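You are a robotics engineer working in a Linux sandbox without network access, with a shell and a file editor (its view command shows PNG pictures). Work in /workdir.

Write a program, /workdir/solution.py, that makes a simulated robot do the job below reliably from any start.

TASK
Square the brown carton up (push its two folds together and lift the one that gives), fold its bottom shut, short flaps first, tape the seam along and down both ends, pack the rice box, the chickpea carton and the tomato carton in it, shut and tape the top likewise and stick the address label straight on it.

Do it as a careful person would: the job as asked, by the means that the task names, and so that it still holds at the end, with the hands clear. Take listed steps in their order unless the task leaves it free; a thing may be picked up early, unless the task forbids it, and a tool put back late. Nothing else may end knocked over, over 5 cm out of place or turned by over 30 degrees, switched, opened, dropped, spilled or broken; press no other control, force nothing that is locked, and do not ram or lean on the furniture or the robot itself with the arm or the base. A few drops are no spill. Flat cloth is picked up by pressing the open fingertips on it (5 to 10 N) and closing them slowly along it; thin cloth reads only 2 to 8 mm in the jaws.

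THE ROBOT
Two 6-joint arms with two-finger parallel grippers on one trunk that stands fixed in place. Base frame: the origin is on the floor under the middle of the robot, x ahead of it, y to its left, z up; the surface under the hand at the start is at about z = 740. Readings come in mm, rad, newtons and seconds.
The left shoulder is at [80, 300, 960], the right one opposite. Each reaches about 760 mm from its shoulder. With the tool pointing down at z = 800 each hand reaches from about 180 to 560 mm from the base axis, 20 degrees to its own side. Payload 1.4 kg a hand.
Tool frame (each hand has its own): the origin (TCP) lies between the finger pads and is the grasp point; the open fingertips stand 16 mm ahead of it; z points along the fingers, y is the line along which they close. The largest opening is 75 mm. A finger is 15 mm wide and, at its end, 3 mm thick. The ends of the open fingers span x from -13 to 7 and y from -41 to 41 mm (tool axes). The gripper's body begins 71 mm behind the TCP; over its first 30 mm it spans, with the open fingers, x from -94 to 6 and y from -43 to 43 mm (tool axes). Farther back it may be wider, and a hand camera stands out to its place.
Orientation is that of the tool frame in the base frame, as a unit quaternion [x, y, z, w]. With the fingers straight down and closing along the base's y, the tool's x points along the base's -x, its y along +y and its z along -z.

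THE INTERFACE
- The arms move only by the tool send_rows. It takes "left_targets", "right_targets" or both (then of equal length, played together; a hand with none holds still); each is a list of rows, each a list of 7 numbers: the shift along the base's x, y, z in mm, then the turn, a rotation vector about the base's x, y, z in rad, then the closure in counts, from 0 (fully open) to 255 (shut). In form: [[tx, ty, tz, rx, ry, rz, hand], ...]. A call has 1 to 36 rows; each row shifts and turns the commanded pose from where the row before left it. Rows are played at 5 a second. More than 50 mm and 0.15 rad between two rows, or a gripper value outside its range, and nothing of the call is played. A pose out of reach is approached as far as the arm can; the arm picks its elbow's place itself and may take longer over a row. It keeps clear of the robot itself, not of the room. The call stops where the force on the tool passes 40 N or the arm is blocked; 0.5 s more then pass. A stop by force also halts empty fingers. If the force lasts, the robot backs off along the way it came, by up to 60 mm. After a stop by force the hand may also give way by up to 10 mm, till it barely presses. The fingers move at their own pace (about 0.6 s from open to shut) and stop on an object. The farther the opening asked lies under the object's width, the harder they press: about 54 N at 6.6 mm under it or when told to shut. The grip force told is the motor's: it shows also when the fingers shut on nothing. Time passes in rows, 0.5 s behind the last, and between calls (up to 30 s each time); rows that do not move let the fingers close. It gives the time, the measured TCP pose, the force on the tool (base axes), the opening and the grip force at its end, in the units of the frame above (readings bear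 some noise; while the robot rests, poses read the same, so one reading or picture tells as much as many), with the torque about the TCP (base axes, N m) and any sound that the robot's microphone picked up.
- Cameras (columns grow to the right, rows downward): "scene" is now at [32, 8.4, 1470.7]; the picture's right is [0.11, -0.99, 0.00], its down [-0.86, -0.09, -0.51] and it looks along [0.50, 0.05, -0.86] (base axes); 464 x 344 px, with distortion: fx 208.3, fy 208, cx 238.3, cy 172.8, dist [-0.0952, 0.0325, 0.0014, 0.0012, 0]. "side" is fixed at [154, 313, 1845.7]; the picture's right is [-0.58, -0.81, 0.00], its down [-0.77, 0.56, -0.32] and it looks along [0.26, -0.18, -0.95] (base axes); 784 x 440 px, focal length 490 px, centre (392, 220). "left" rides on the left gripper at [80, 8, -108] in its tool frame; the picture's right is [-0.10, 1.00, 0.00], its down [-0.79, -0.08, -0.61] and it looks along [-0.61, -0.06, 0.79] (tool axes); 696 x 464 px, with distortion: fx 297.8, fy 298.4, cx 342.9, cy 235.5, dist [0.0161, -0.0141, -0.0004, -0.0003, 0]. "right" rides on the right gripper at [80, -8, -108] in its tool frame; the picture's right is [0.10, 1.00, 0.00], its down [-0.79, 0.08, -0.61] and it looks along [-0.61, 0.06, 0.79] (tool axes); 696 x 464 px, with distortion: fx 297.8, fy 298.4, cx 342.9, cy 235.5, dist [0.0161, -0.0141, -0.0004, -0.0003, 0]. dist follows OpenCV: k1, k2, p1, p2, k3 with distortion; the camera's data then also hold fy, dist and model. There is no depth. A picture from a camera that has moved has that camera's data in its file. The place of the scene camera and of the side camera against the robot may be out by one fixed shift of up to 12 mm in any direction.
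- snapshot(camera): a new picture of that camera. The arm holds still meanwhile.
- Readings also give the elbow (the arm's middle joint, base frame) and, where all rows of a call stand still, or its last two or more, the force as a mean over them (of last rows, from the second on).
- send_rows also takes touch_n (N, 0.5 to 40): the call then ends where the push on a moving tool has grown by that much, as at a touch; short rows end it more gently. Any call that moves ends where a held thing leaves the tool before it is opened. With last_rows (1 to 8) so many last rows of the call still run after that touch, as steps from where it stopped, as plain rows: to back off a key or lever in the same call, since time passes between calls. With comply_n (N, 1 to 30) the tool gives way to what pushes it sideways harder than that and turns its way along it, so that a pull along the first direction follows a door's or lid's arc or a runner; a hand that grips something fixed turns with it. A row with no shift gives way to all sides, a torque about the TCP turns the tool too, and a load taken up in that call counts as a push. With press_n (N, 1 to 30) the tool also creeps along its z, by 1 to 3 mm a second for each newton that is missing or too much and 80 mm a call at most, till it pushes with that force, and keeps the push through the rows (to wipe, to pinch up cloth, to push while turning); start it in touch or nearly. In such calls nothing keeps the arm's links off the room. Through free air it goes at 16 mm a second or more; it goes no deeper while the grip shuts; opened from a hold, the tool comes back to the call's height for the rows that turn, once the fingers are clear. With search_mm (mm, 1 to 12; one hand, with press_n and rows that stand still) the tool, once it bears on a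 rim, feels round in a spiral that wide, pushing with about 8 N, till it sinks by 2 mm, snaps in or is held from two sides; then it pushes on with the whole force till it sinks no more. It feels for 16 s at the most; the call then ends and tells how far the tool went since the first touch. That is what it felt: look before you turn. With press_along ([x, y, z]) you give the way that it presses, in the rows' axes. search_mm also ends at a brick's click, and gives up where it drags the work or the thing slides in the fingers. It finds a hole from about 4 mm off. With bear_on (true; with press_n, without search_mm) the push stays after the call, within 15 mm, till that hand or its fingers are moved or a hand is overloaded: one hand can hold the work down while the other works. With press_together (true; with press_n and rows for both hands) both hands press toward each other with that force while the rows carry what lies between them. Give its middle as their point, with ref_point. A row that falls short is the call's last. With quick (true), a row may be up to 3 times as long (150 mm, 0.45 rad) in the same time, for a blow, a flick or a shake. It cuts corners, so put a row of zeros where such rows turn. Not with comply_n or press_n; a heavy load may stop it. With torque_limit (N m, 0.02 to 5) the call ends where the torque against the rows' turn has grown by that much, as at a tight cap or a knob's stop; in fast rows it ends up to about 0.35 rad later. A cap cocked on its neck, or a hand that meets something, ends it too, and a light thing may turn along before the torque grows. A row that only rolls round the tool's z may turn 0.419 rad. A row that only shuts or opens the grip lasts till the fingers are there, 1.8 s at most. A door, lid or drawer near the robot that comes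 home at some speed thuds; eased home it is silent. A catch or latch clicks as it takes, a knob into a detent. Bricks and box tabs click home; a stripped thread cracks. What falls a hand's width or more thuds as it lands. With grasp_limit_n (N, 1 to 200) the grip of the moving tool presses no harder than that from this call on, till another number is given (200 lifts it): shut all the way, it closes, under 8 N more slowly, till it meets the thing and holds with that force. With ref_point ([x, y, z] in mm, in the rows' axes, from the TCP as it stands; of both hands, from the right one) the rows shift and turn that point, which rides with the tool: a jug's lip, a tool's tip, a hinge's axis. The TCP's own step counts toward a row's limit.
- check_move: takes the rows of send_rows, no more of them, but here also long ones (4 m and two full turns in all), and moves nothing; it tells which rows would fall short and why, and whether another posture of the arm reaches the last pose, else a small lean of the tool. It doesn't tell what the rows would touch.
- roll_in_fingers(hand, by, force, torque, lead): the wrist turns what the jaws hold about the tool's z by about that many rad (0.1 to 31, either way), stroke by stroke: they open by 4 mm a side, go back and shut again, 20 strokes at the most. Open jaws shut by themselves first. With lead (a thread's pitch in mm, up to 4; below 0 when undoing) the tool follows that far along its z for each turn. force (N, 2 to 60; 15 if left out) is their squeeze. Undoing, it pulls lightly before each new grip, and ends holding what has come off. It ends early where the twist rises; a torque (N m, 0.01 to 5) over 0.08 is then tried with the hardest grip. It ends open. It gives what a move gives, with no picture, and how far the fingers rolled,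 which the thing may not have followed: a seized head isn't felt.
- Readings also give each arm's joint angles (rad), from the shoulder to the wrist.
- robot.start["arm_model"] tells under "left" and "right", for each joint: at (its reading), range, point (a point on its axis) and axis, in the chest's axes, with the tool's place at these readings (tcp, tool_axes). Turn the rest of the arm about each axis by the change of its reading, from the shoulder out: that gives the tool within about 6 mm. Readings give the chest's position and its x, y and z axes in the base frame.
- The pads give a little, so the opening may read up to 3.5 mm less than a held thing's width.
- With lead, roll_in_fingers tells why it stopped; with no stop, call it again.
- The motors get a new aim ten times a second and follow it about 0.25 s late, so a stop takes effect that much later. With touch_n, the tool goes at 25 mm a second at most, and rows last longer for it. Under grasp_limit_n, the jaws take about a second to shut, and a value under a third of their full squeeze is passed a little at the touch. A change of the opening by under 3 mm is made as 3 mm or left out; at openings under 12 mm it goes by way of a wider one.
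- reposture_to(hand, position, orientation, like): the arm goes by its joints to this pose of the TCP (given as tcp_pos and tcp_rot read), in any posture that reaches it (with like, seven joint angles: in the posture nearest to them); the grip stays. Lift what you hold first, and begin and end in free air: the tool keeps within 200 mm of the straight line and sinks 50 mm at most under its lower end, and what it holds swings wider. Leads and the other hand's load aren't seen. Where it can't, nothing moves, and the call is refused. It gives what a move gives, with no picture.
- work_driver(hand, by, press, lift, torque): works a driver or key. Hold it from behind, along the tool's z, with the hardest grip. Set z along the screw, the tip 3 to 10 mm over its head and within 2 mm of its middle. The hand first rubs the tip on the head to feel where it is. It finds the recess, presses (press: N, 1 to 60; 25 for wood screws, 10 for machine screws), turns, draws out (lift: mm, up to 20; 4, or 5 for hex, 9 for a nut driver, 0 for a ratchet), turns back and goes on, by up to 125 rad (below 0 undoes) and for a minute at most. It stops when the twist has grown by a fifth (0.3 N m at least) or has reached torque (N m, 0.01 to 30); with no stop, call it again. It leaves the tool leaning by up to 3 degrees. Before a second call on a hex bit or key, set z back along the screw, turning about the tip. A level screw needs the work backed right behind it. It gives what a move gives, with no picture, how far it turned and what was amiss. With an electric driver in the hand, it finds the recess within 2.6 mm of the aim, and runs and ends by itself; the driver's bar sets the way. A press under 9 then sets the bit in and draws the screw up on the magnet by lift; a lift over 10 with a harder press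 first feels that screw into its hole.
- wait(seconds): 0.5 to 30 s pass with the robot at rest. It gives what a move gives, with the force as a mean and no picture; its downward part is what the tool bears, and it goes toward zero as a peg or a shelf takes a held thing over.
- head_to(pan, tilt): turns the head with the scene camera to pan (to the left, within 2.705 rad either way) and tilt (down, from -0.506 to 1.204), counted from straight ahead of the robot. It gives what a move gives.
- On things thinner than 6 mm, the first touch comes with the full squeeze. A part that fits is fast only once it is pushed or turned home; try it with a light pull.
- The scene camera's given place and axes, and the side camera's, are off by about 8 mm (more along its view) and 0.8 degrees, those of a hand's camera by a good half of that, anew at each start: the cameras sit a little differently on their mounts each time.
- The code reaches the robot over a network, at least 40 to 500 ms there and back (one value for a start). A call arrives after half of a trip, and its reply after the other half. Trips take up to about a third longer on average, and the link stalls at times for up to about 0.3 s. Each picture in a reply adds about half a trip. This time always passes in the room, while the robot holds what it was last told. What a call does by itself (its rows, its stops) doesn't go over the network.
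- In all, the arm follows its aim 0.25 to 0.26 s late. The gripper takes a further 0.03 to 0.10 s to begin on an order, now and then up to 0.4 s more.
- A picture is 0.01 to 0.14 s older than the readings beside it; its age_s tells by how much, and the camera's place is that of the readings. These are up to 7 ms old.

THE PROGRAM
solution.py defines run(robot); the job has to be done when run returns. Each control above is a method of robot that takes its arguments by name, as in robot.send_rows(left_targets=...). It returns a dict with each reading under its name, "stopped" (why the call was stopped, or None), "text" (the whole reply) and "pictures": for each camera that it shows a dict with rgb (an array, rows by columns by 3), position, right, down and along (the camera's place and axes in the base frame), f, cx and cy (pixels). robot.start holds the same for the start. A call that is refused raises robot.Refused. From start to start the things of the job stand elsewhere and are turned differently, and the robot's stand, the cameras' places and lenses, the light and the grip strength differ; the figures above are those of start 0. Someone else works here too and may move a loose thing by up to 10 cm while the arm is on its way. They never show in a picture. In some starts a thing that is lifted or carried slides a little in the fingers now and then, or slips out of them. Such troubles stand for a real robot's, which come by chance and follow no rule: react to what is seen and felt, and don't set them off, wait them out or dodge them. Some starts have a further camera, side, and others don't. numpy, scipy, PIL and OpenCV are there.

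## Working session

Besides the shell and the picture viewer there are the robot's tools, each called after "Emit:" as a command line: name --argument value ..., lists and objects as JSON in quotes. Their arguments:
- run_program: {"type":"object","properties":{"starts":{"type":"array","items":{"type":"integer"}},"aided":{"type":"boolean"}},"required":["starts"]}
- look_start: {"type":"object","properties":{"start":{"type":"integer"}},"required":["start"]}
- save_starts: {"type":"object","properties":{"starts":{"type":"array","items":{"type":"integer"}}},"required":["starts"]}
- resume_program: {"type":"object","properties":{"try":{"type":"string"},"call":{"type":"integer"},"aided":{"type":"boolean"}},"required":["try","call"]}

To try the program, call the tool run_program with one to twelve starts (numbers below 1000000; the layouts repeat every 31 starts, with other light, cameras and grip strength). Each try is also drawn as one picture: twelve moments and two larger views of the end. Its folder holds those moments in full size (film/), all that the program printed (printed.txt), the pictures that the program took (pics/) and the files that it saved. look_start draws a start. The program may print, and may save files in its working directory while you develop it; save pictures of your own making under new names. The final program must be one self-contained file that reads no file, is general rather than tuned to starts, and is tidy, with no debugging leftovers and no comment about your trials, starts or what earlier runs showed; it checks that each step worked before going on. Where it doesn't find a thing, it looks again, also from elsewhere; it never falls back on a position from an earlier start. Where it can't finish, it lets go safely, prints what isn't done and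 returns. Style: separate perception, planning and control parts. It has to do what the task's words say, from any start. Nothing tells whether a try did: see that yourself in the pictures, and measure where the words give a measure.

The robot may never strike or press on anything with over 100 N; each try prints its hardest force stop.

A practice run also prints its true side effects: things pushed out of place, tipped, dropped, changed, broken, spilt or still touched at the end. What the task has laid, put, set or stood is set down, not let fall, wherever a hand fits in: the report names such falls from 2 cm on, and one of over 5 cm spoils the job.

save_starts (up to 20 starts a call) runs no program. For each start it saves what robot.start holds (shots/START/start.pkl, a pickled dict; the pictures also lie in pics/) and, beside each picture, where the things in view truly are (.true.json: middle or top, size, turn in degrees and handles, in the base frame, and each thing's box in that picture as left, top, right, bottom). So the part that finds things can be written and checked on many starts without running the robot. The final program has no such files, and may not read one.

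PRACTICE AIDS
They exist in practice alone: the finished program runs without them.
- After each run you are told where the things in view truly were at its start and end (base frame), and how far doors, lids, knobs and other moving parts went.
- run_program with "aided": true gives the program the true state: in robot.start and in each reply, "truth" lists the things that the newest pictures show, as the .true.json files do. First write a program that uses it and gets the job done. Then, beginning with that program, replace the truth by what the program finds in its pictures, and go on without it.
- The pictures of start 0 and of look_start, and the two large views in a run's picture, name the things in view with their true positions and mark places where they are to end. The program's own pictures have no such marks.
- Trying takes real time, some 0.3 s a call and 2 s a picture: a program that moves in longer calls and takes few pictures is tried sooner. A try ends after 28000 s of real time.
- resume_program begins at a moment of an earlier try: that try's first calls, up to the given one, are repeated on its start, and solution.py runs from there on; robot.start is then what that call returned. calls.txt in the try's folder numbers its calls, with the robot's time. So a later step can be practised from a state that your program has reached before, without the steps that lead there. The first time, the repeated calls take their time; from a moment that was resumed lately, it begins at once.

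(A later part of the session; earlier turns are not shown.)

```bash
cd /workdir && sed -n 1,340p src/30_job.py
```

```text
# ---------------------------------------------------------------- control: the steps of the job

class Job:
    """Each step looks first at what is there, so that it can be tried again."""

    def __init__(self, robot):
        self.room = Room()
        self.hands = Hands(robot, self.room)
        self.eyes = Eyes(self.hands, self.room)
        self.holding = {}  # hand: the thing's name, the grasp and where the thing was taken
        self.packing = {}  # the grasp and the pitch of each item that has been on its way into the carton
        self.gun_home = self.workplace = self.turning = None

    def steps(self):
        return [("find the things", self.survey),
                ("make room", self.make_room),
                ("square the carton", self.square),
                ("stand it bottom up", self.stand),
                ("fold the short bottom flaps", self.fold_short),
                ("fold the long bottom flaps", self.fold_long),
                ("tape the bottom", self.tape),
                ("turn the carton over", self.turn_over),
                ("spread the short top flaps", self.spread),
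                *[("pack the " + name, lambda name=name: self.pack(name)) for name in ITEMS],
                ("shut the top", self.shut_top),
                ("tape the top", self.tape),
                ("stick the label on", self.label)]

    def persist(self, step, tries=3):
        for left in reversed(range(tries)):
            try:
                return step()
            except (Failure, self.hands.robot.Refused) as failure:
                print('!!!', repr(failure))  # DEV
                if not left:
                    raise
                self.let_go()

    def let_go(self):
        """Puts back what the hands hold, takes them away, and looks for what fell from them."""
        H = self.hands
        for hand in HANDS:
            p, R = H.pose(hand)
            if np.linalg.norm(p - REST[hand][0]) > 30:
                H.go(hand, (p - R[:, 2] * 20 + EZ * 35, R), speed=80)
                H.settle(hand)
        for hand in HANDS:
            if len(H.held[hand]):
                with contextlib.suppress(Dropped):
                    self.put(hand, self.holding[hand][2])
        self.rest(*HANDS)
        while self.holding:
            name, _, self.room.poses[name] = self.holding.popitem()[1]
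            with contextlib.suppress(Failure):
                self.eyes.find(name)

    def rest(self, *hands):
        for hand in hands:
            if np.linalg.norm(self.hands.pose(hand)[0] - REST[hand][0]) > 30:
                self.hands.settle(hand)
                self.hands.move(hand, REST[hand])

    def survey(self):
        for hand in HANDS:
            if hand not in self.eyes.mounts:
                self.eyes.check_hand(hand)
        self.rest(*HANDS)
        self.eyes.survey()

    # ---- things in one hand

    def reach_for(self, name, planner):
        """Brings the hand over a thing, looking twice on the way. Gives the plan and the tool's pose for the grasp."""
        H, hand = self.hands, HAND_FOR[name]
        H.set_opening(hand, 60 if name == GUN else 75)
        for _ in range(3):
            plan = planner().checked()
            H.move(hand, raised(compose(self.room.poses[name], plan.grasp), 75))
            seen = self.eyes.close_up(hand, name)
            if seen is not None:
                H.go(hand, raised(compose(seen, plan.grasp), 48), speed=120, rest=1)
                H.settle(hand)
                seen = self.eyes.close_up(hand, name)
            if seen is not None:
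                return plan, compose(seen, plan.grasp)
            self.rest(hand)
            self.eyes.find(name)
        raise Failure("the %s is not under the hand" % name)

    def pick(self, name, planner):
        """Takes a thing by the grasp of a plan, which is made anew if the thing is not where it was. Gives the plan."""
        H, room, hand = self.hands, self.room, HAND_FOR[name]
        plan, tool = self.reach_for(name, planner)
        reached = H.go(hand, raised(tool, 35), tool, speed=80, rest=1)
        width = H.grip(hand, 0, rest=4, grasp_limit_n=200 if name == GUN else 20) if reached else 0
        if name in ITEMS and abs(width + 1 - room.sizes[name][2]) < 5:
            room.lay_on_side(name)
        elif abs(width + 1 - 2 * room.parts(name)[0].half[1]) < 7:
            if name == GUN and self.gun_home is None:
                self.gun_home = room.poses[GUN]
            self.holding[hand] = name, plan.grasp, room.poses.pop(name)
            p, R = inverse(plan.grasp)
            H.load(hand, room.spheres(name, (p, R)), [(EZ * GUN_WEIGHT, p + R @ GUN_MASS_CENTRE) if name == GUN else (EZ * 2.5, p)])
            H.go(hand, raised(tool, 70), speed=120)
            return plan
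        H.grip(hand, 75)
        H.go(hand, raised(tool, 75))
        raise Failure("the %s is not in the fingers as it should be" % name)

    def set_down(self, hand, tool, opening):
        """Lowers what the hand holds till it rests, and opens."""
        H = self.hands
        H.go(hand, raised(tool, 12), speed=120, rest=1)
        H.settle(hand)
        H.go(hand, raised(tool, -22), touch_n=4)
        print('   rests', H.pose(hand)[0][2] - tool[0][2])  # DEV
        H.load(hand)
        H.set_opening(hand, opening)
        H.go(hand, H.pose(hand), rest=3)
        del self.holding[hand]

    def put(self, hand, place):
        H, (name, grasp, _) = self.hands, self.holding[hand]
        tool = compose(place, grasp)
        H.move(hand, raised(tool, 65))
        self.set_down(hand, tool, 60 if name == GUN else 75)
        self.room.poses[name] = place
        H.go(hand, raised(tool, 75), speed=150)
        H.settle(hand)

    def relocate(self, name, planner):
        self.put(HAND_FOR[name], self.pick(name, planner).place)
        self.rest(HAND_FOR[name])
        self.eyes.find(name)

    def clear_away(self, name, keep_clear):
        room = self.room
        if clearance(keep_clear, [part.moved(room.poses[name]) for part in room.parts(name)]) < 12:
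            self.relocate(name, lambda: parking(room, name, working_grasps(room, name), keep_clear, for_now=True))

    def make_room(self):
        room = self.room
        self.workplace = fittest((Workplace(room, *place) for place in Workplace.PLACES), 0.5).checked()
        print('   workplace', np.append(self.workplace.flat.centre[:2], self.workplace.flat.psi))  # DEV
        keep_clear = self.workplace.keep_clear
        self.clear_away(CHICKPEA, keep_clear)
        self.clear_away(RICE, keep_clear)
        try:
            for_gun = parking(room, GUN, [TAPING_GRASP], keep_clear).place
        except Failure:
            for_gun = parking(room.imagined(room.carton, TOMATO), GUN, [TAPING_GRASP], keep_clear, for_now=True).place
        self.clear_away(TOMATO, np.vstack([keep_clear, room.spheres(GUN, for_gun) + vec(0, 0, 0, 20)]))
        self.clear_away(GUN, keep_clear)

    def draw_near(self, name, wanted):
        """Slides a thing that lies out of a grasp's reach towards the arm."""
        H, hand = self.hands, HAND_FOR[name]
        plan = Fetching(self.room, name, wanted).checked()
        H.set_opening(hand, 0)
        H.move(hand, raised(plan.path[0], 50))
        level = self.touch_down(hand, plan.path[0])
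        H.go(hand, pressed(raised(plan.path[0], level), plan.PUSH), speed=40, rest=1)
        H.go(hand, *[raised(pose, level) + ([(plan.pull, TIP)],) for pose in plan.path], speed=50, rest=1)
        p, R = H.pose(hand)
        H.go(hand, (p + EZ * 10, plan.path[-1][1]), (p + EZ * 70, plan.path[-1][1]), speed=120)
        self.rest(hand)
        self.eyes.find(name)

    def ready(self, name, wanted):
        """Looks for a thing and, if none of the wanted grasps can take it there, brings it where one can."""
        room = self.room
        self.eyes.find(name)
        for _ in range(4):
            if best_fitness(room, name, room.poses[name], wanted) > 0.15:
                return
            try:
                parking(room, name, wanted, Workplace.ZONE, for_now=True)
            except Failure:
                self.draw_near(name, wanted)
            else:
                self.relocate(name, lambda: parking(room, name, wanted, Workplace.ZONE, for_now=True))
        raise Failure("the %s cannot be taken" % name)

    def return_gun(self):
        room = self.room
        if self.gun_home is None:
            return
        for shift in range(0, 200, 20):
            place = room.carton.but(xy=room.carton.centre + EY * shift, psi=90 if shift else room.carton.psi)
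            if clearance(room.spheres(GUN, self.gun_home), place.parts()) > 35:
                break
        self.bring(place)
        self.rest(*HANDS)
        self.ready(GUN, [g for g in grasps_of(room, GUN) if grasp_fitness(room, GUN, self.gun_home, g) > 0.1] or grasps_of(room, GUN))
        self.relocate(GUN, lambda: Moving(room, GUN, self.gun_home))
        if np.linalg.norm(room.poses[GUN][0] - self.gun_home[0]) > 30:
            raise Failure("the tape gun is not back in its place")

    # ---- the carton

    def confirm(self, *states):
        """Finds the carton, with the arms out of the way if need be; it has to be in the first of these states."""
        if self.eyes.find_carton(*states) != 0:
            self.rest(*HANDS)
            found = self.eyes.find_carton(*states)
            if found != 0:
                raise Failure("the carton is not to be seen" if found is None else "the carton has not followed")

    def approach(self, planner):
        """Takes the hands to where a plan for the carton begins; plans anew if the carton is not where it was."""
        H = self.hands
        for tried in range(3):
            plan = planner().checked()
            for hand in HANDS:
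                H.set_opening(hand, plan.opening)
                H.move(hand, plan.paths[hand][0])
            if tried == 2 or not self.eyes.carton_moved():
                return plan
            self.rest(*HANDS)
            self.confirm()

    def touch_down(self, hand, pose):
        """Brings a fingertip down on what lies at that pose; gives how much higher its readings are there."""
        H = self.hands
        H.go(hand, raised(pose, 20), speed=120, rest=1)
        H.settle(hand)
        H.go(hand, raised(pose, -22), touch_n=4)
        return H.pose(hand)[0][2] - pose[0][2]

    def drag(self, goal):
        H = self.hands
        paths = self.approach(lambda: Dragging(self.room, goal)).paths
        level = {h: self.touch_down(h, paths[h][1]) for h in HANDS}
        print('   level', level)  # DEV
        H.play({h: [pressed(raised(pose, level[h]), 6) for pose in paths[h][1:-1]] for h in HANDS}, speed=60, rest=1)
        H.play({h: paths[h][-1:] for h in HANDS}, speed=120)
        H.settle(*HANDS)
        self.confirm(between(self.room.carton, goal, 0.8))

    def square(self):
        H, room = self.hands, self.room
        if not room.carton.flat:
            return
        self.confirm()
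        for _ in range(3):
            if room.carton.distance(self.workplace.flat) > 25:
                self.drag(self.workplace.flat)
        plan = self.approach(lambda: Squaring(room))
        left = plan.carton.left
        H.set_opening("right", 4)
        level = self.touch_down("left", plan.outside("left"))
        H.bear("left", raised(plan.outside("left"), level), 3)
        level = self.touch_down("right", plan.outside("right"))
        H.go("right", raised(plan.outside("right"), level + 2.5))
        H.shift("right", left * (2 * plan.OUTSIDE + 30), touch_n=4)
        drift = {h: H.tip(h) - plan.fold(h, 0) - left * SIDE[h] * 3 for h in HANDS}
        print('   drift', drift, level, 'span', H.span())  # DEV

        def squeeze(*steps, **options):
            H.play({h: [plan.squeezing(h, drift[h], *step) for step in steps] for h in HANDS}, **options)
            print('   span %.1f of %.1f' % (H.span(), plan.span(steps[-1][0])))  # DEV
            if steps[-1][0] < 30 and H.span() < plan.span(steps[-1][0]) - 18:
                raise Failure("a fingertip slipped over its fold")

        for steps in (((0, 0), (0, 5)), ((2, 8), (6, 11)), ((12, 15), (18, 19))):
            squeeze(*steps, speed=15, rest=1)
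        squeeze((20, 6), (30, 5), (45, 5), speed=70)
        squeeze((60, 4), (75, 4), (90, 4), speed=70)
        H.go("right", plan.bending(drift["right"], 90, 7), speed=30)
        p, R = H.pose("left")
        H.go("left", (p + EZ * 8, R), (p + left * 40 + EZ * 60, R), speed=120)
        opened = room.carton = plan.carton.but(flat=False, xy=plan.carton.centre + left * (drift["left"] @ left))
        self.rest("left")
        H.go("right", *[plan.bending(drift["right"], *step) for step in ((100, 7), (110, 6), (120, 5), (plan.BEYOND, 4))],
             speed=60, rest=2)
        H.go("right", *[plan.bending(drift["right"], *step) for step in ((120, 4), (110, 4), (100, 3), (97, 0, 15))], speed=60)
        H.shift("right", EZ * 30 - left * 60, speed=100)
        H.settle("right")
        self.confirm(opened, plan.carton)

    def transfer(self, planner):
        """Clamps the carton between the hands and takes it to the plan's goal."""
        H, plan = self.hands, self.approach(planner)
        (start, end), before = plan.ends, self.room.carton
        H.play(plan.paths, speed=60)
        if H.carry([start, raised(start, 7)] + plan.way + [raised(end, k) for k in (4, 0, -2, -4)], plan.force):
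            H.play({h: [plan.at(h, raised(end, -4), 6), plan.at(h, end, plan.OUTSIDE + 12)] for h in HANDS}, speed=40)
            H.settle(*HANDS)
            self.confirm(plan.goal, *[before] * (plan.goal.tip != before.tip))
            return
        line, middle = unit(H.tip("left") - H.tip("right")) * vec(1, 1, 0), (H.tip("left") + H.tip("right")) / 2
        H.play({h: [(H.pose(h)[0] + line * SIDE[h] * 75, H.pose(h)[1])] for h in HANDS}, speed=120, rest=3)
        H.settle(*HANDS)
        states = [c.but(xy=middle, psi=heading(line)) for c in (before, plan.goal)]
        self.eyes.find_carton(*states)
        self.rest(*HANDS)
        self.eyes.find_carton(*states)
        raise Dropped("the carton has left the hands")

    def bring(self, goal, within=22.0):
        for _ in range(2):
            if self.room.carton.distance(goal) > within:
                self.transfer(lambda: Carrying(self.room, goal))

    def bring_for(self, planner, places, enough):
        """Leaves the carton where it is if a plan fits there, or else brings it to the first place where one does."""
        room = self.room
        cartons = [room.carton] + [room.carton.but(xy=xy, psi=psi) for xy, psi in places if xy[0] > room.edge + 65]
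        self.bring(fittest((planner(room.imagined(carton)) for carton in cartons), enough).carton)

    def stand(self):
        room, place = self.room, self.workplace
        if room.carton.tip == 0:
            keep_clear = np.vstack([place.ZONE, Standing(room.imagined(room.carton, GUN, *ITEMS), place.standing).spheres()])
            for name in (*ITEMS, GUN):
                self.clear_away(name, keep_clear)
            self.transfer(lambda: Standing(room, place.standing))

    def turn_over(self):
        room = self.room
        if room.carton.tip == 90:
            self.turning = fittest((Turning(room, xy) for xy in Turning.PLACES), 0.55).checked()
            self.bring(self.turning.first, 30)
            self.transfer(lambda: Carrying(room, self.turning.side))
        if room.carton.tip == 180:
            self.transfer(lambda: Carrying(room, self.turning.upright))

    # ---- flaps

    def arrived(self, hand, pose, what):
        if self.hands.pose(hand)[0][2] > pose[0][2] + 20:
            raise Failure("a %s flap did not go down" % what)

    def fold_short(self):
        H, room = self.hands, self.room
        paths = self.approach(lambda: Creasing(room, np.linspace(-22, 152, 11))).paths
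        H.play(paths, speed=80)
        for hand in HANDS:
```

```bash
cd /workdir && sed -n 341,670p src/30_job.py; cat src/40_run.py
```

```text
            self.arrived(hand, paths[hand][-1], "short")
            H.go(hand, *short_flap_path(hand, room.carton, Creasing.HOME), speed=60, rest=1)
            self.eyes.peek()  # DEV
            H.go(hand, paths[hand][-1], speed=80)
        H.play({h: paths[h][-2:3:-2] + [raised(paths[h][2], 50)] for h in HANDS}, speed=120)
        H.settle(*HANDS)
        self.confirm(room.carton.but(short=Carton.CREASED))

    def fold_long(self):
        for away in (-1, 1):
            if self.room.carton.long[away > 0] == 0:
                self.bring_for(lambda room: Folding(room, away), Folding.PLACES, 0.3)
                self.fold_flap(away)

    def fold_flap(self, away):
        """Folds a long flap in, following the carton as far as the fingertips behind it give way."""
        H, plan = self.hands, self.approach(lambda: Folding(self.room, away))
        H.play(plan.paths, speed=70, rest=1)
        stood, ahead = H.tip(plan.other), plan.carton.ahead
        for arc in (plan.arc[:2], plan.arc[2:4], plan.arc[4:]):
            given = ahead * (ahead @ (H.tip(plan.other) - stood))
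            H.go(plan.hand, *[(p + given, R, push) for p, R, push in arc], speed=70)
            print('   given', given @ ahead)  # DEV
            self.eyes.peek()  # DEV
        self.crease(plan, (plan.arc[-1][0] + given, plan.arc[-1][1]))

    def crease(self, plan, pose):
        """Presses a long flap home and lets it go."""
        H, c = self.hands, plan.carton
        H.bear(plan.hand, pose, 10)
        self.eyes.peek()  # DEV
        self.arrived(plan.hand, pose, "long")
        if H.pose(plan.hand)[0][2] < pose[0][2] - 22:
            raise Failure("a long flap is not under the fingertips")
        H.go(plan.hand, pose, raised(pose, 75), speed=120)
        H.settle(plan.hand)
        self.rest(plan.hand)
        if len(plan.paths[plan.other]) > 1:
            H.go(plan.other, plan.paths[plan.other][0], speed=120)
        self.rest(plan.other)
        folded = c.but(long=(c.FOLDED, c.FOLDED if plan.away > 0 else c.long[1]))
        self.confirm(folded, *[c] * (plan.away > 0))
        if self.room.carton.distance(folded) > 40:
            self.room.carton = self.room.carton.but(long=c.long)
            raise Failure("the carton has slid away")

    def spread(self):
        H, room = self.hands, self.room
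        if room.carton.short == 0:
            self.bring_for(Filling, Filling.PLACES, 0.6)
        paths = self.approach(lambda: Spreading(room)).paths
        H.play(paths, speed=90, rest=1)
        H.play({h: [raised(paths[h][-2], 20), raised(paths[h][-3], 70)] for h in HANDS}, speed=120)
        H.settle(*HANDS)
        before, room.carton = room.carton, room.carton.but(short=Carton.SPREAD)
        self.rest(*HANDS)
        self.confirm(room.carton, before)

    def shut_top(self):
        if self.room.carton.long[0] == 0:
            self.fold_over_items()
        self.fold_long()

    def fold_over_items(self):
        """The items leave room to crease the left short flap only; the right one is held till a long flap covers it."""
        H, room = self.hands, self.room
        paths = self.approach(lambda: Creasing(room, np.linspace(-65, 85, 9), 28)).paths
        c = room.carton
        hold, deep = short_flap_path("right", c, [97], 28)[0], short_flap_path("left", c, (100, 118, 135, 152) + Creasing.HOME)
        plan = Folding(room.imagined(c.but(short=Carton.CREASED)), -1, -25, hold).checked()
        H.play(paths, speed=90)
        H.go("right", hold, speed=50)
        H.bear("right", hold, 15)
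        self.arrived("right", hold, "short")
        H.go("left", *deep, speed=70, rest=2)
        self.eyes.peek()  # DEV
        H.go("left", *deep[::-1], raised(short_flap_path("left", c, [60])[0], 70), speed=120)
        H.settle("left")
        room.carton = plan.carton
        H.move("left", plan.paths["left"][0])
        H.go("left", plan.paths["left"][1], speed=70)
        H.play({"left": plan.arc[:4], "right": plan.against(H.goal["right"], 15)[:4]}, speed=70)
        self.eyes.peek()  # DEV
        H.go("right", hold, (hold[0] - hold[1][:, 2] * 140, hold[1]), speed=140)
        H.settle("right")
        H.go("left", *plan.arc[4:], speed=70)
        self.crease(plan, plan.arc[-1][:2])

    # ---- packing

    def pack(self, name):
        H, room, hand = self.hands, self.room, HAND_FOR[name]
        if name in self.packing and self.packed(name):
            return
        self.ready(name, working_grasps(room, name))
        self.confirm()
        self.packing[name] = self.pick(name, lambda: Packing(room, name)).choice
        way = Packing.way(room, name, *self.packing[name])
        H.move(hand, way[0])
        if self.eyes.carton_moved():
            raise Failure("the carton is no longer where it was")
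        H.go(hand, *way[1:-1], speed=110)
        self.set_down(hand, way[-1], H.opening(hand) + 8)
        H.go(hand, *way[-2:0:-1], speed=120)
        H.settle(hand)
        if not self.packed(name):
            raise Failure("the %s is not in the carton" % name)

    def packed(self, name):
        """Looks into the carton for an item."""
        hand, c = HAND_FOR[name], self.room.carton
        self.hands.move(hand, Packing.way(self.room, name, *self.packing[name])[1])
        share = self.eyes.share(hand, COLOUR_OF[name], c.inside().corners())
        print('   share', name, round(share, 3))  # DEV
        self.rest(hand)
        if share > 0.03:
            self.room.poses.pop(name, None)
        return share > 0.03

    # ---- tape and label

    def tape(self):
        H, room = self.hands, self.room
        self.bring_for(Taping, Taping.PLACES, 0.5)
        self.rest(*HANDS)
        self.ready(GUN, [TAPING_GRASP])
        self.confirm()
        self.pick(GUN, lambda: Taking(room, GUN, TAPING_GRASP))
        strip = Strip(H, self.eyes, Taping(room).checked())
        strip.run()
        self.put("right", self.holding["right"][2])
        self.rest("right")
        self.eyes.find(GUN)
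        self.confirm(room.carton, room.carton.untaped())
        if self.eyes.taped_share() < 0.9:
            raise Failure("the tape does not cover the seam")

    def take_label(self, plan):
        H = self.hands
        H.set_opening("left", 26)
        H.move("left", plan.taking(self.room.poses[FEEDER], 60, 30))
        label = self.eyes.close_up("left", FEEDER)
        if label is None:
            raise Failure("the label is not before the hand")
        H.go("left", plan.taking(label, 35), speed=80, rest=1)
        H.settle("left")
        label = self.eyes.close_up("left", FEEDER) or label
        for back in (0, 5, 9):
            H.go("left", plan.taking(label, back), speed=50, rest=1)
            if H.grip("left", 0, grasp_limit_n=20) < 2:
                break
            H.grip("left", 26)
        H.go("left", plan.taking(label, back, 25), speed=30)
        H.go("left", plan.taking(label, back, 90), speed=60)
        if self.eyes.share("left", "white", FEEDER_PARTS[1].moved(label).corners()) > 0.5:
            H.grip("left", 26)
            raise Failure("the label has not come off")

    def label(self):
        H, room = self.hands, self.room
        self.confirm()
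        if self.eyes.find_label() is not None:
            return
        self.eyes.find(FEEDER)
        plan = Labelling(room).checked()
        self.take_label(plan)
        H.move("left", plan.laying(100))
        H.go("left", plan.laying(70, -13), speed=60, rest=1)
        H.settle("left")
        H.picture("scene")  # DEV
        H.go("left", *[plan.laying(z, -13 * min(z / 48, 1) ** 2) for z in (60, 45, 30, 15, 6)], speed=40)
        H.picture("scene")  # DEV
        H.set_opening("right", 0)
        H.move("right", raised(plan.pressing(-35, 0), 40))
        level = self.touch_down("right", plan.pressing(-35, 0))
        H.go("right", pressed(raised(plan.pressing(-35, 0), level), 5), speed=40)
        H.grip("left", 14)
        H.go("left", plan.laying(8, 30), speed=20)
        H.go("left", plan.laying(40, 80), speed=80)
        self.rest("left")
        H.picture("scene")  # DEV
        for spot in ((-42, 22), (-42, -22), (0, -22), (0, 22), (42, 22), (42, -22)):
            H.shift("right", EZ * 22, speed=100)
            H.go("right", raised(plan.pressing(*spot), level + 12), speed=100)
            H.go("right", raised(plan.pressing(*spot), level - 12), touch_n=4)
            H.goal["right"] = H.pose("right")
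        H.shift("right", EZ * 50, speed=100)
        self.rest("right")
        self.confirm()
        if self.eyes.find_label() is None:
            raise Failure("the label is not on the carton")


class Strip:
    """Lays one strip of tape with the gun that the right hand holds."""
    RIGHT_WALL, TOP, LEFT_WALL = (7.0, 0), (0, 9.0), (-7.0, 0)  # the roller's push to the left and down

    def __init__(self, hands, eyes, plan):
        self.hands, self.eyes, self.plan = hands, eyes, plan

    def run(self):
        H = self.hands
        self.begin()
        try:
            self.first_half()
            self.second_half()
        except Failure:
            H.settle("right")
            H.go("right", self.plan.off(H.pose("right")), speed=120)
            raise
        self.cut()

    def roll(self, *steps, **options):
        self.hands.go("right", *[self.plan.at(*step) for step in steps], **options)
        roller(self, self.plan)  # DEV
        if "snap" in self.hands.heard():
            raise Failure("the tape has parted")

    def miss(self, along, height):
        return self.plan.roller(self.hands.pose("right")) - vec(along, 0, height)

    def correct(self, axis, along, height, limit=18.0):
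        """Corrects the roller's readings on one axis by the place where it is known to touch."""
        miss = self.miss(along, height)
        if abs(miss[axis]) > limit or np.linalg.norm(miss) > limit + 15:
            raise Failure("the roller is not on the carton")
        self.plan.offset[axis] += miss[axis]

    def feel(self, axis, *steps):
        self.roll(*steps, speed=30, rest=1)
        self.correct(axis, *steps[-1][:2])

    def line_up(self):
        """Corrects the roller's readings across the seam by where it is seen."""
        plan = self.plan
        along, across, height = plan.roller(self.hands.pose("right"))
        seen = self.eyes.find_roller(plan.carton, plan.carton.point(along, across, plan.carton.rim + height))
        if seen is not None:
            plan.offset[1] += across - seen

    def begin(self):
        """Finds the roller's height on the table, holds the long flaps down and sets the roller in line with the seam."""
        H, plan = self.hands, self.plan
        along, height, nose = plan.beside
        H.move("right", plan.at(along, height + 60, nose)[:2])
        self.roll((along, height + 18, nose), speed=80, rest=1)
        H.settle("right")
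        self.roll((along, height - 35, nose), touch_n=4)
        self.correct(2, along, height, 33)
        self.line_up()
        self.roll((along, height + 30, nose), (-plan.WALL - 45, 10, nose), speed=100)
        H.set_opening("left", 75)
        H.move("left", plan.on_seam(80, 56))
        H.go("left", plan.on_seam(48, 47), *[pressed(plan.on_seam(z, tilt), force) for z, tilt, force in
                                             ((25, 42, 4), (2, 40, 10))], speed=50)
        H.bear("left", plan.on_seam(0, 40), 16)
        self.roll((-plan.WALL - 22, 0, nose), speed=80, rest=1)
        self.line_up()

    def lay(self, start, end, speed):
        """Rolls from one place to another, and once more and harder if the tape is not heard to run."""
        for harder in (1.0, 1.4):
            first, last = ((*step[:3], np.multiply(step[3], harder)) for step in (start, end))
            self.roll(first, last, speed=speed, rest=1)
            if "rip" in self.hands.heard():
                return
        print('   NO RIP')  # DEV

    def first_half(self):
        H, plan, r = self.hands, self.plan, ROLLER_RADIUS
        wall, tail, nose, corner = -plan.WALL, -plan.TAIL, plan.FIRST_NOSE, -Carton.END + 15
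        self.roll((wall - 22, 0, nose), (wall - 22, tail, nose), speed=80, rest=1)
        self.feel(0, (wall + 6, tail, nose))
        self.feel(0, (wall, tail, nose, self.RIGHT_WALL))
        self.lay((wall, tail, nose, self.RIGHT_WALL), (wall, -12, nose, self.RIGHT_WALL), 22)
        self.roll((wall, -6, nose, (4, 0)), (wall, -2, nose, (1, 0)), speed=30)
        for height in (r + 12, r + 24):
            self.roll((wall - 2, height, nose), (corner - 8, height - 2, nose), speed=40, rest=1)
            if self.miss(corner - 8, height)[0] > -9:
                break
        self.feel(2, (corner, r, nose, self.TOP))
        self.line_up()
        self.lay((corner, r, nose, self.TOP), self.stop(0), 40)
        self.eyes.peek()  # DEV
        H.go("left", plan.on_seam(5, 40), plan.on_seam(60, 50), speed=100)
        H.settle("left")
        H.room.carton = plan.carton.taped()
        H.move("left", REST["left"])

    def stop(self, k):
        along, nose = self.plan.stops[k]
        return along, ROLLER_RADIUS, nose, self.TOP

    def second_half(self):
        H, plan, r = self.hands, self.plan, ROLLER_RADIUS
        end, wall, level = Carton.END, plan.WALL, plan.level
        self.roll(self.stop(1), speed=60, rest=1)
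        for k in range(1, len(plan.stops)):
            if k > 1:
                self.lay(self.stop(k - 1), self.stop(k), 50)
            self.correct(2, *self.stop(k)[:2])
            self.line_up()
        H.set_opening("left", 0)
        H.move("left", raised(plan.hold, 35))
        H.go("left", plan.hold, pressed(plan.hold, 15), speed=50, rest=1)
        self.roll((end - 6, r, level, self.TOP), speed=30)
        self.roll((end - 4, r, level, (0, 1)), (wall + 10, r + 2, level), (wall + 12, -22, level - 6), speed=40)
        self.feel(0, (wall - 6, -22, level - 6))
        self.feel(0, (wall, -22, level - 6, self.LEFT_WALL))
        self.lay((wall, -12, level - 4, self.LEFT_WALL), (wall, -plan.TAIL, level - 16, self.LEFT_WALL), 22)
        self.roll((wall + 10, -plan.TAIL, level - 16), speed=40)
        H.go("left", plan.hold, raised(plan.hold, 35), speed=100)
        H.settle("left")
        H.move("left", REST["left"])

    def cut(self):
        """Drawn away from the wall, the tape parts at the blade."""
        wall, tail = self.plan.WALL, self.plan.TAIL
        self.hands.go("right", *[self.plan.at(*step) for step in (
            (wall + 20, -tail, 50), (wall + 60, 20 - tail, 35), (wall + 60, 70, 20))], speed=120)
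        print('   cut:', self.hands.heard())  # DEV
        self.hands.settle("right")


def run(robot):
    job = Job(robot)
    steps = job.steps()
    for k, (_, step) in enumerate(steps):
        try:
            job.persist(step)
        except Exception as failure:
            print("Not done: %s (%s)." % ("; ".join(name for name, _ in steps[k:]), failure))
            break
    for what, step in (("clear the hands", job.let_go), ("put the tape gun back", job.return_gun)):
        try:
            job.persist(step)
        except Exception as failure:
            print("Not done: %s (%s)." % (what, failure))
```

```bash
cd /workdir && cat src/20_control.py; sed -n 322,330p src/15_plans.py; cat dev.py e.py mk.sh ov.sh
```

```text
# ---------------------------------------------------------------- control

class Hands:
    """Plays paths on both arms. A waypoint is a pose, with a list of (force, tool point) if the tool is to push."""

    def __init__(self, robot, room):
        self.robot, self.room = robot, room
        self.read = robot.start
        self.aim = {h: self.pose(h) for h in HANDS}
        self.goal = dict(self.aim)
        self.closure = {h: 0 for h in HANDS}
        self.weight = {h: [] for h in HANDS}
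        self.held = {h: NOTHING for h in HANDS}

    def load(self, hand, spheres=NOTHING, weight=()):
        """Tells what a hand holds: its spheres and its (force, point) in the tool frame."""
        self.held[hand], self.weight[hand] = spheres, list(weight)

    def pose(self, hand):
        return (np.array(self.read[hand + "_tcp_pos"], float),
                Rot.from_quat(self.read[hand + "_tcp_rot"]).as_matrix())

    def tip(self, hand):
        return compose(self.pose(hand), (TIP, np.eye(3)))[0]

    def span(self):
        return np.linalg.norm(self.tip("left") - self.tip("right"))

    def force(self, hand):  # DEV
        return np.array(self.read[hand + "_ft_force"], float)  # DEV

    def opening(self, hand):
        return float(self.read[hand + "_opening"])

    def heard(self):
        """The sounds of the last call."""
        return " ".join(line[6:] for line in self.read["text"].splitlines() if line.startswith("heard"))

    def set_opening(self, hand, mm):
        """The opening that the next rows of this hand ask for."""
        self.closure[hand] = int(np.clip(round(255 * (1 - mm / 75.0)), 0, 255))

    def command(self, hand, waypoint):
        return ARM[hand].pushing(*waypoint[:2], self.weight[hand] + (waypoint[2] if len(waypoint) > 2 else []))

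    def rows(self, paths, speed, spin):
        """Rows for each hand; the hands pass their waypoints together."""
        rows = {h: [] for h in paths}
        at = {h: self.aim[h] for h in paths}
        for k in range(max(len(p) for p in paths.values())):
            steps = {}
            for h, path in paths.items():
                p, R = self.command(h, path[min(k, len(path) - 1)])
                steps[h] = np.concatenate([p - at[h][0], rotvec(R @ at[h][1].T)])
                at[h] = p, R
            n = max(max(np.linalg.norm(s[:3]) / min(speed / 5, 48), np.linalg.norm(s[3:]) / min(spin / 5, 0.145))
                    for s in steps.values())
            n = max(1, int(np.ceil(n - 1e-6)))
            for h, s in steps.items():
                rows[h] += [s / n] * n
        return rows

    def send(self, rows, **options):
        """One call of the robot. True if all rows were played."""
        self.read = self.robot.send_rows(**options, **{
            h + "_targets": [[float(x) for x in row] + [self.closure[h]] for row in r] for h, r in rows.items()})
        ended = bool(self.read["stopped"]) or "out of reach" in self.read["text"]
        for h, r in rows.items():
            if ended or "press_n" in options:
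                self.aim[h] = self.goal[h] = self.pose(h)
            else:
                for row in r:
                    self.aim[h] = self.aim[h][0] + row[:3], Rot.from_rotvec(row[3:]).as_matrix() @ self.aim[h][1]
        self.trace(rows)  # DEV
        for h in HANDS:
            if len(self.held[h]) and (self.opening(h) < 12 or "left the tool" in self.read["text"]):
                self.load(h)
                raise Dropped("the %s hand lost what it held" % h)
        return not ended

    def play(self, paths, speed=200.0, spin=0.7, rest=0, **options):
        """Moves the hands through their waypoints. True if they went all the way."""
        rows = {h: r + [np.zeros(6)] * rest for h, r in self.rows(paths, speed, spin).items()}
        self.goal.update({h: path[-1][:2] for h, path in paths.items()})
        return all(self.send({h: r[first:first + 36] for h, r in rows.items()}, **options)
                   for first in range(0, len(next(iter(rows.values()))), 36))

    def carry(self, poses, force):
        """Both hands press on what is between them and take it through these poses, one to a row.
        False if they come closer on the way: then it has left them."""
        spans = []
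        for part in [poses[:1] * 8] + [poses[k:k + 5] for k in range(0, len(poses) - 1, 4)]:
            rows = [np.concatenate([b[0] - a[0], rotvec(b[1] @ a[1].T)]) for a, b in zip(part, part[1:])]
            middle = part[0][0] - self.pose("right")[0]
            through = self.send({h: rows for h in HANDS}, press_n=force, press_together=True, ref_point=middle.tolist())
            spans.append(self.span())
            if not through or spans[-1] < max(spans[-3:]) - 9:
                print('   SLIP', np.array(spans))  # DEV
                return False
        print('   spans', np.array(spans).round().astype(int))  # DEV
        return True

    def go(self, hand, *waypoints, **options):
        return self.play({hand: list(waypoints)}, **options)

    def shift(self, hand, d, **options):
        return self.go(hand, (self.goal[hand][0] + d, self.goal[hand][1]), **options)

    def bear(self, hand, pose, force):
        """Presses the fingertips down on what lies at about that pose, whatever its height."""
        for _ in range(2):
            self.go(hand, pressed(pose, force), speed=60, rest=1)
            pose = raised(pose, self.tip(hand)[2] - (pose[0] + pose[1] @ TIP)[2])

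    def grip(self, hand, mm, rest=3, **options):
        """Opens or shuts the fingers where they are; gives the opening."""
        self.set_opening(hand, mm)
        self.send({hand: [np.zeros(6)] * (rest + 1)}, **options)
        return self.opening(hand)

    def settle(self, *hands):
        """In free air: lets the next rows make up what the tool lies off its goal."""
        for h in hands:
            self.aim[h] = self.command(h, self.pose(h))

    def trim(self, hand, normal):
        """In touch: lets the next rows make up what the tool lies off its goal, but for the way along the normal."""
        (p, R), (aim_p, aim_R), (goal_p, goal_R) = self.pose(hand), self.aim[hand], self.goal[hand]
        off = p - goal_p
        self.aim[hand] = aim_p + off - normal * (off @ normal), R @ goal_R.T @ aim_R

    def spheres(self, hand):
        return spheres_at(hand, [self.pose(hand)], self.opening(hand), self.held[hand])[0]

    def move(self, hand, pose, *without):
        """Takes a hand to a pose on a path that is clear of the room, but for the named things."""
        other = HANDS[hand == "left"]
        opening = max(self.opening(hand), 75 * (1 - self.closure[hand] / 255))
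        for _ in range(2):
            q = route(hand, ARM[hand].joints(self.pose(hand)), ARM[hand].joints(pose), opening, self.held[hand],
                      self.room.boxes(*without), self.spheres(other))
            if q is None:
                raise Failure("no free way for the %s hand" % hand)
            through = self.play({hand: thinned(list(zip(*ARM[hand].place(q[:-1]))) + [pose])}, speed=240.0)
            self.settle(hand)
            if through or np.linalg.norm(self.pose(hand)[0] - pose[0]) < 12:
                self.goal[hand] = pose
                return
        raise Failure("the %s hand was held up on its way" % hand)

    def picture(self, camera):
        reply = self.robot.snapshot(camera=camera)
        self.seen(camera, reply)  # DEV
        return reply["pictures"][camera]


def thinned(poses):
    """Leaves out poses that are less than a row apart."""
    kept = [poses[0]]
    for pose, after in zip(poses[1:], poses[2:]):
        if np.linalg.norm(after[0] - kept[-1][0]) > 46 or np.linalg.norm(rotvec(after[1] @ kept[-1][1].T)) > 0.135:
            kept.append(pose)
    return kept + poses[1:][-1:]
class Workplace(Plan):
    """A place where the flat carton can be squared and stood up, and the spheres that have to be free for that."""
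    PLACES = [((x, y), psi) for y, psi in ((0, 90), (25, 95), (55, 100), (-20, 90)) for x in (472, 455, 440, 420, 400, 380)]
    ZONE = Box((480, -70, TABLE + 22), (300, 540, 44)).spheres()  # stays free for the squared carton

    def __init__(self, room, xy, psi):
        side = Carton(xy, psi, skew=18)
        self.flat = side.but(xy=side.centre - side.left * Squaring.OUTSIDE, flat=True)
        self.standing = side.but(xy=(min(xy[0], max(435, room.edge + 92)), xy[1]), tip=90)


# ---- development hooks
import pickle, os, sys
np.set_printoptions(precision=1, suppress=True, linewidth=200)
DEV = dict(n=0, truth={}, last_truth={}, log=[])
_LOG = None
_print = print
def print(*a, **k):
    global _LOG
    if _LOG is None: _LOG = open('log.txt', 'w')
    _print(*a, **k, file=_LOG, flush=True)
def _trace(s, part):
    DEV['n'] += 1
    o = s.read
    extra = [l for l in o['text'].split('\n') if not l.startswith(('stops so far', 'clock', 'left_', 'right_', 'chest', 'head pan')) and 'joints allow' not in l]
    out = '%3d t%5.1f' % (DEV['n'], o['clock'])
    for h in part:
        p, R = s.pose(h)
        out += ' | %s %s e%s r%s F%s o%.1f' % (h[0], np.round(s.aim[h][0]).astype(int), p - s.aim[h][0], np.round(np.degrees(rotvec(R @ s.aim[h][1].T))).astype(int), np.round(s.force(h)).astype(int), s.opening(h))
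    print(out.replace('  ', ' ').replace('[ ', '['), _short(' ; '.join(extra))[:300])
    DEV['log'].append((DEV['n'], {k: v for k, v in o.items() if k not in ('pictures', 'text')}, dict(s.aim), dict(s.closure)))
    if not DRY: pickle.dump(DEV['log'], open('reads.pkl', 'wb'))
def _seen(s, camera, reply):
    DEV['n'] += 1
    for t in reply.get('truth', []) or []:
        DEV['truth'][t['name']] = t
    DEV['last_truth'] = {t['name']: t for t in reply.get('truth', []) or []}
    pic = reply['pictures'][camera]
    if DRY: return
    cv2.imwrite('p%03d_%s.jpg' % (DEV['n'], camera), pic['rgb'][:, :, ::-1] if camera in ('scene', 'side') else pic['rgb'][::-1, ::-1, ::-1], [1, 92])
    pickle.dump(dict(pic=pic, truth=DEV['last_truth'], tag=DEV.pop('tag', {}), room=room_state(s.room), held=dict(s.held), read={k: v for k, v in s.read.items() if k not in ('pictures', 'text', 'arm_model')}), open('p%03d_%s.pkl' % (DEV['n'], camera), 'wb'))
    print('%3d picture %s' % (DEV['n'], camera))
Hands.trace = _trace
Hands.seen = _seen
def _short(t):
    import re
    t = re.sub(r'stopped in row (\d+) \((\w)\w+ hand\): the force on the tool changed by as much.*?tool got', r'TOUCH\1\2', t)
    t = t.replace(' (the readings are from after the stop); the commanded pose is now the measured one', '').replace('the force on the tool passed its limit at', 'FORCE')
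    return t.replace(' hand out of reach, approached as far as the arm can', ' OUT').replace(' (1 is at the shoulder)', '')
DRY = 'dry' in os.getcwd()
if DRY: Strip.correct = lambda *a: None; Hands.span = lambda s: 250; Job.arrived = lambda *a: None; Hands.bear = lambda s, h, p, f: s.go(h, p); Hands.heard = lambda s: 'rip'; Squaring.span = lambda *a: 0
LOCAL = {'': ('centre', (0, 0, -86.75)), ' back wall': ('centre', (0, 0, 86.75)), ' left wall': ('centre', (121.75, 0, 0)), ' right wall': ('centre', (-121.75, 0, 0))}
for _e, _k in ((' top flap', -1), (' bottom flap', 1)):
    LOCAL.update({' front' + _e: ('pivot', (0, 50.5 * _k, -86.75)), ' back' + _e: ('pivot', (0, 50.5 * _k, 86.75)), ' left' + _e: ('pivot', (121.75, 47 * _k, 0)), ' right' + _e: ('pivot', (-121.75, 47 * _k, 0))})
def true_carton(T, c):
    """the carton c moved to where the truth has it; and the worst misfit"""
    pairs = []
    for n, (key, loc) in LOCAL.items():
        t = T.get('brown carton' + n)
        if t is None: continue
        loc = np.array(loc, float)
        if c.flat:
            k = (loc[2] + 86.75) / 173.5; loc = vec(np.clip(loc[0], -120, 120) - 170 * k, loc[1], 0)
        pairs.append((loc, np.array(t[key])))
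        if 'front' in n or 'back' in n:
            if 'flap' in n: a = np.array(t['axis']); a = a * np.sign(a @ c.left); pairs += [(loc + EX * k, np.array(t[key]) + a * k) for k in (-120, 120)]
    if len(pairs) < 2: return None, 0
    A = np.array([turn(EX, c.tip) @ a for a, b in pairs]); B = np.array([b for a, b in pairs])
    a, b = A - A.mean(0), B - B.mean(0)
    psi = np.degrees(np.arctan2(np.sum(a[:, 0] * b[:, 1] - a[:, 1] * b[:, 0]), np.sum(a[:, :2] * b[:, :2])))
    R = turn(EZ, psi); new = c.but(xy=B.mean(0) - R @ A.mean(0), psi=psi)
    return new, np.abs(new.centre + A @ R.T - B).max()
def angles(T):
    return ' '.join('%s=%d' % (''.join(w[0] for w in n.split()[2:]), t['now']) for n, t in sorted(T.items()) if 'now' in t)
EDGES = np.array([(545,368,235),(552,356,228),(528,469,284),(583,406,332),(570,358,288),(659,227,276),(680,339,320),(583,266,280),(649,341,324),(689,317,300),(538,325,228),(592,394,268),(608,245,296),(734,218,378),(542,345,276),(584,454,284),(577,229,228),(618,220,270),(504,272,288),(570,258,272),(658,221,268),(635,267,268),(674,339,336),(639,257,304),(606,314,270),(520,308,240),(564,332,232),(571,268,276),(669,275,328),(620,358,328),(629,171,284)])
TNAME = {GUN: 'red tape gun', FEEDER: 'address label'}
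def _count(s): DEV['n'] += 1
def _told(s, name, x, *a):
    t = DEV['last_truth'].get(TNAME.get(name, name)); err = ''
    if t: err = 'ERR %s %d' % (vec(x[0], x[1], x[3]) - t['centre'], wrap(x[2] - t['yaw'], 180 if name in ITEMS else 360))
    print('   saw', name[:4], np.round(x[:3]).astype(int), [round(float(v), 2) for v in a if np.isscalar(v)], err)
def _told_carton(s, c, x, score, mean, found):
    DEV['fits'] = DEV.get('fits', []) + [(c, x, score, mean, found)]
def _report(s, kind, result):
    T = DEV['last_truth']; fits = DEV.pop('fits', []); c = max(fits, key=lambda f: f[2])[0]
    new, miss = true_carton(T, c) if T else (None, 0)
    print('   %s=%s tip %d' % (kind, result, c.tip), c.centre[:2], '%.1f' % c.psi, 'skew %d' % c.skew if c.skew else '', c.long if max(c.long) else '', ' '.join('(%d %.2f %.2f)' % f[2:] for f in fits),
          'ERR %s %.1f miss %d' % ((c.centre - new.centre)[:2], c.psi - new.psi, miss) if new else '', angles(T))
    return result
_find_carton, _carton_moved = Eyes.find_carton, Eyes.carton_moved
Eyes.find_carton = lambda s, *a: _report(s, 'C', _find_carton(s, *a))
Eyes.carton_moved = lambda s: _report(s, 'moved', _carton_moved(s))
def _told_roller(s, carton, place, contrast):
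    T = DEV['last_truth']; tr = true_roller(s.hands, carton, T) if T else None; new = true_carton(T, carton)[0] if T else None
    print('     ROLLER seen', carton.offsets(place), round(float(contrast), 2), 'true', tr, 'carton off', new and carton.offsets(new.centre)[:2], new and round(new.psi - carton.psi, 1))
def _peek(s):
    s.scene(); T = DEV['last_truth']
    if T:
        new, miss = true_carton(T, s.room.carton)
        print('   peek', new and s.room.carton.offsets(new.centre)[:2], new and round(new.psi - s.room.carton.psi, 1), 'tilt', T.get('brown carton', {}).get('tilt'), angles(T))
Eyes.count, Eyes.told, Eyes.told_carton, Eyes.told_roller, Eyes.peek = _count, _told, _told_carton, _told_roller, _peek
class DryEyes:
    def __init__(s, H, room): s.H, s.room, s.mounts, s.labelled = H, room, {}, False
    def check_hand(s, hand): pass
    def survey(s):
        T = {t['name']: t for t in s.H.robot.start['truth']}; room = s.room
        for n in list(ITEMS) + [GUN, FEEDER]: t = T[TNAME.get(n, n)]; room.poses[n] = np.array(t['centre']), turn(EZ, t['yaw'])
        room.carton = true_carton(T, Carton((0, 0), 90, flat=True))[0]
        room.edge = float(min(EDGES, key=lambda e: np.linalg.norm(room.poses[FEEDER][0][:2] - e[:2]))[2])
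        print('   edge', room.edge)
    def find(s, n): pass
    def close_up(s, hand, n):
        s.H.robot.width = 0 if n == FEEDER else 2 * s.room.parts(n)[0].half[1] - 1
        return s.room.poses[n]
    def share(s, hand, colour, solid): return 0.2
    def find_carton(s, *states):
        if states: s.room.carton = states[0]
        return 0
    def carton_moved(s): return False
    def find_roller(s, *a): return None
    def taped_share(s): return 1.0
    def find_label(s):
        was, s.labelled = s.labelled, True
        return 1 if was else None
    def peek(s): pass
def true_roller(H, c, T):
    g = compose(H.pose('right'), inverse(TAPING_GRASP)); t = T.get('red tape gun')
    if not t or 'handles' not in t: return None
    d = unit(np.array(t['handles'][0]) - t['centre']); d0 = unit(g[1] @ vec(-93.2, -17.6, 0)); Rt = Rot.from_rotvec(np.cross(d0, d)).as_matrix() @ g[1]
    return (true_carton(T, c)[0] or c).offsets(np.array(t['centre']) + Rt @ ROLLER)
def roller(strip, plan):
    if not DRY: print('     roller', plan.roller(strip.hands.pose('right')), 'off', plan.offset)
if DRY: Eyes = DryEyes
def room_state(room):
    return dict(vars(room), carton=room.carton and {k: getattr(room.carton, k) for k in ('centre', 'psi', 'tip', 'flat', 'shut', 'short', 'long', 'skew')})
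def load_room(room, st):
    vars(room).update(st); c = st['carton'] and dict(st['carton'])
    room.carton = c and Carton(c.pop('centre'), **c)
    return room
def mark(J, k, label=''):
    st = dict(k=k, hands={k: v for k, v in vars(J.hands).items() if k not in ('robot', 'room', 'read')}, room=room_state(J.room), holding=J.holding, gun_home=J.gun_home, packing=J.packing,
              workplace=J.workplace and (J.workplace.flat.centre, J.workplace.keep_clear, J.workplace.flat.psi), truth=DEV['truth'], eyes={k: v for k, v in vars(J.eyes).items() if k not in ('H', 'hands', 'room')})
    pickle.dump(st, open('state%03d.pkl' % DEV['n'], 'wb')); print('=== MARK', DEV['n'], 'step', k, label, 't', round(J.hands.read['clock']))
def resume(robot, run, call):
    import glob
    J = Job(robot); d = glob.glob('/workdir/runs/%s*' % run)[0]; st = pickle.load(open(d + '/state%03d.pkl' % call, 'rb'))
    vars(J.hands).update(st['hands']); load_room(J.room, st['room']); J.holding, J.gun_home, DEV['truth'] = st['holding'], st['gun_home'], st['truth']; vars(J.eyes).update(st['eyes']); J.packing = st['packing']
    if st['workplace']: J.workplace = Workplace.__new__(Workplace); J.workplace.flat = Carton(st['workplace'][0], st['workplace'][2], flat=True); J.workplace.keep_clear = st['workplace'][1]; f = J.workplace.flat; m = f.centre + f.left * Squaring.OUTSIDE; J.workplace.standing = f.but(flat=False, tip=90, xy=(min(m[0], max(435, J.room.edge + 92)), m[1]))
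    DEV['log'] = [x for x in pickle.load(open(d + '/reads.pkl', 'rb')) if x[0] <= call]; DEV['n'] = call
    return J, st['k']
def steps(J, first=0, last=99, tries=3):
    for k, (name, step) in list(enumerate(J.steps() + [('gun back', J.return_gun)]))[first:last + 1]:
        mark(J, k, name); J.persist(step, tries)
    mark(J, k + 1, 'end')
def run(robot):
    import traceback
    try: exp(robot)
    except BaseException: print('!!! ' + traceback.format_exc()[-700:])
def exp(robot):
    steps(Job(robot), tries=1 if DRY else 3)
#!/bin/bash
cd /workdir; cat src/*.py dev.py e.py > solution.py; python3 -m py_compile solution.py
#!/bin/bash
# overview of a run's log: ov.sh 056_start95 [from-step [to-step]]
d=$(ls -d /workdir/runs/$1* | head -1)
awk -v a=${2:-0} -v b=${3:-99} '/^=== MARK/{k=$5} k>=a&&k<=b' $d/log.txt | grep -v -E "picture|^ *[0-9]+ t *[0-9]|roller|^  File|^    [a-z~^]*[ ~^]*$" | sed -E 's/ +/ /g; s/=== MARK/\n#/; s/(bbf|fbf|lbf|rbf|btf|ftf|ltf|rtf)=-?[0-2]\b ?//g; s/bw=[0-9]+ ?//; s/ carton tip/C/; s/ tilt 0//; s/ plan / /' | tr '\n' '|' | sed 's/||#/\n#/g' | cut -c1-${4:-700}; echo
```

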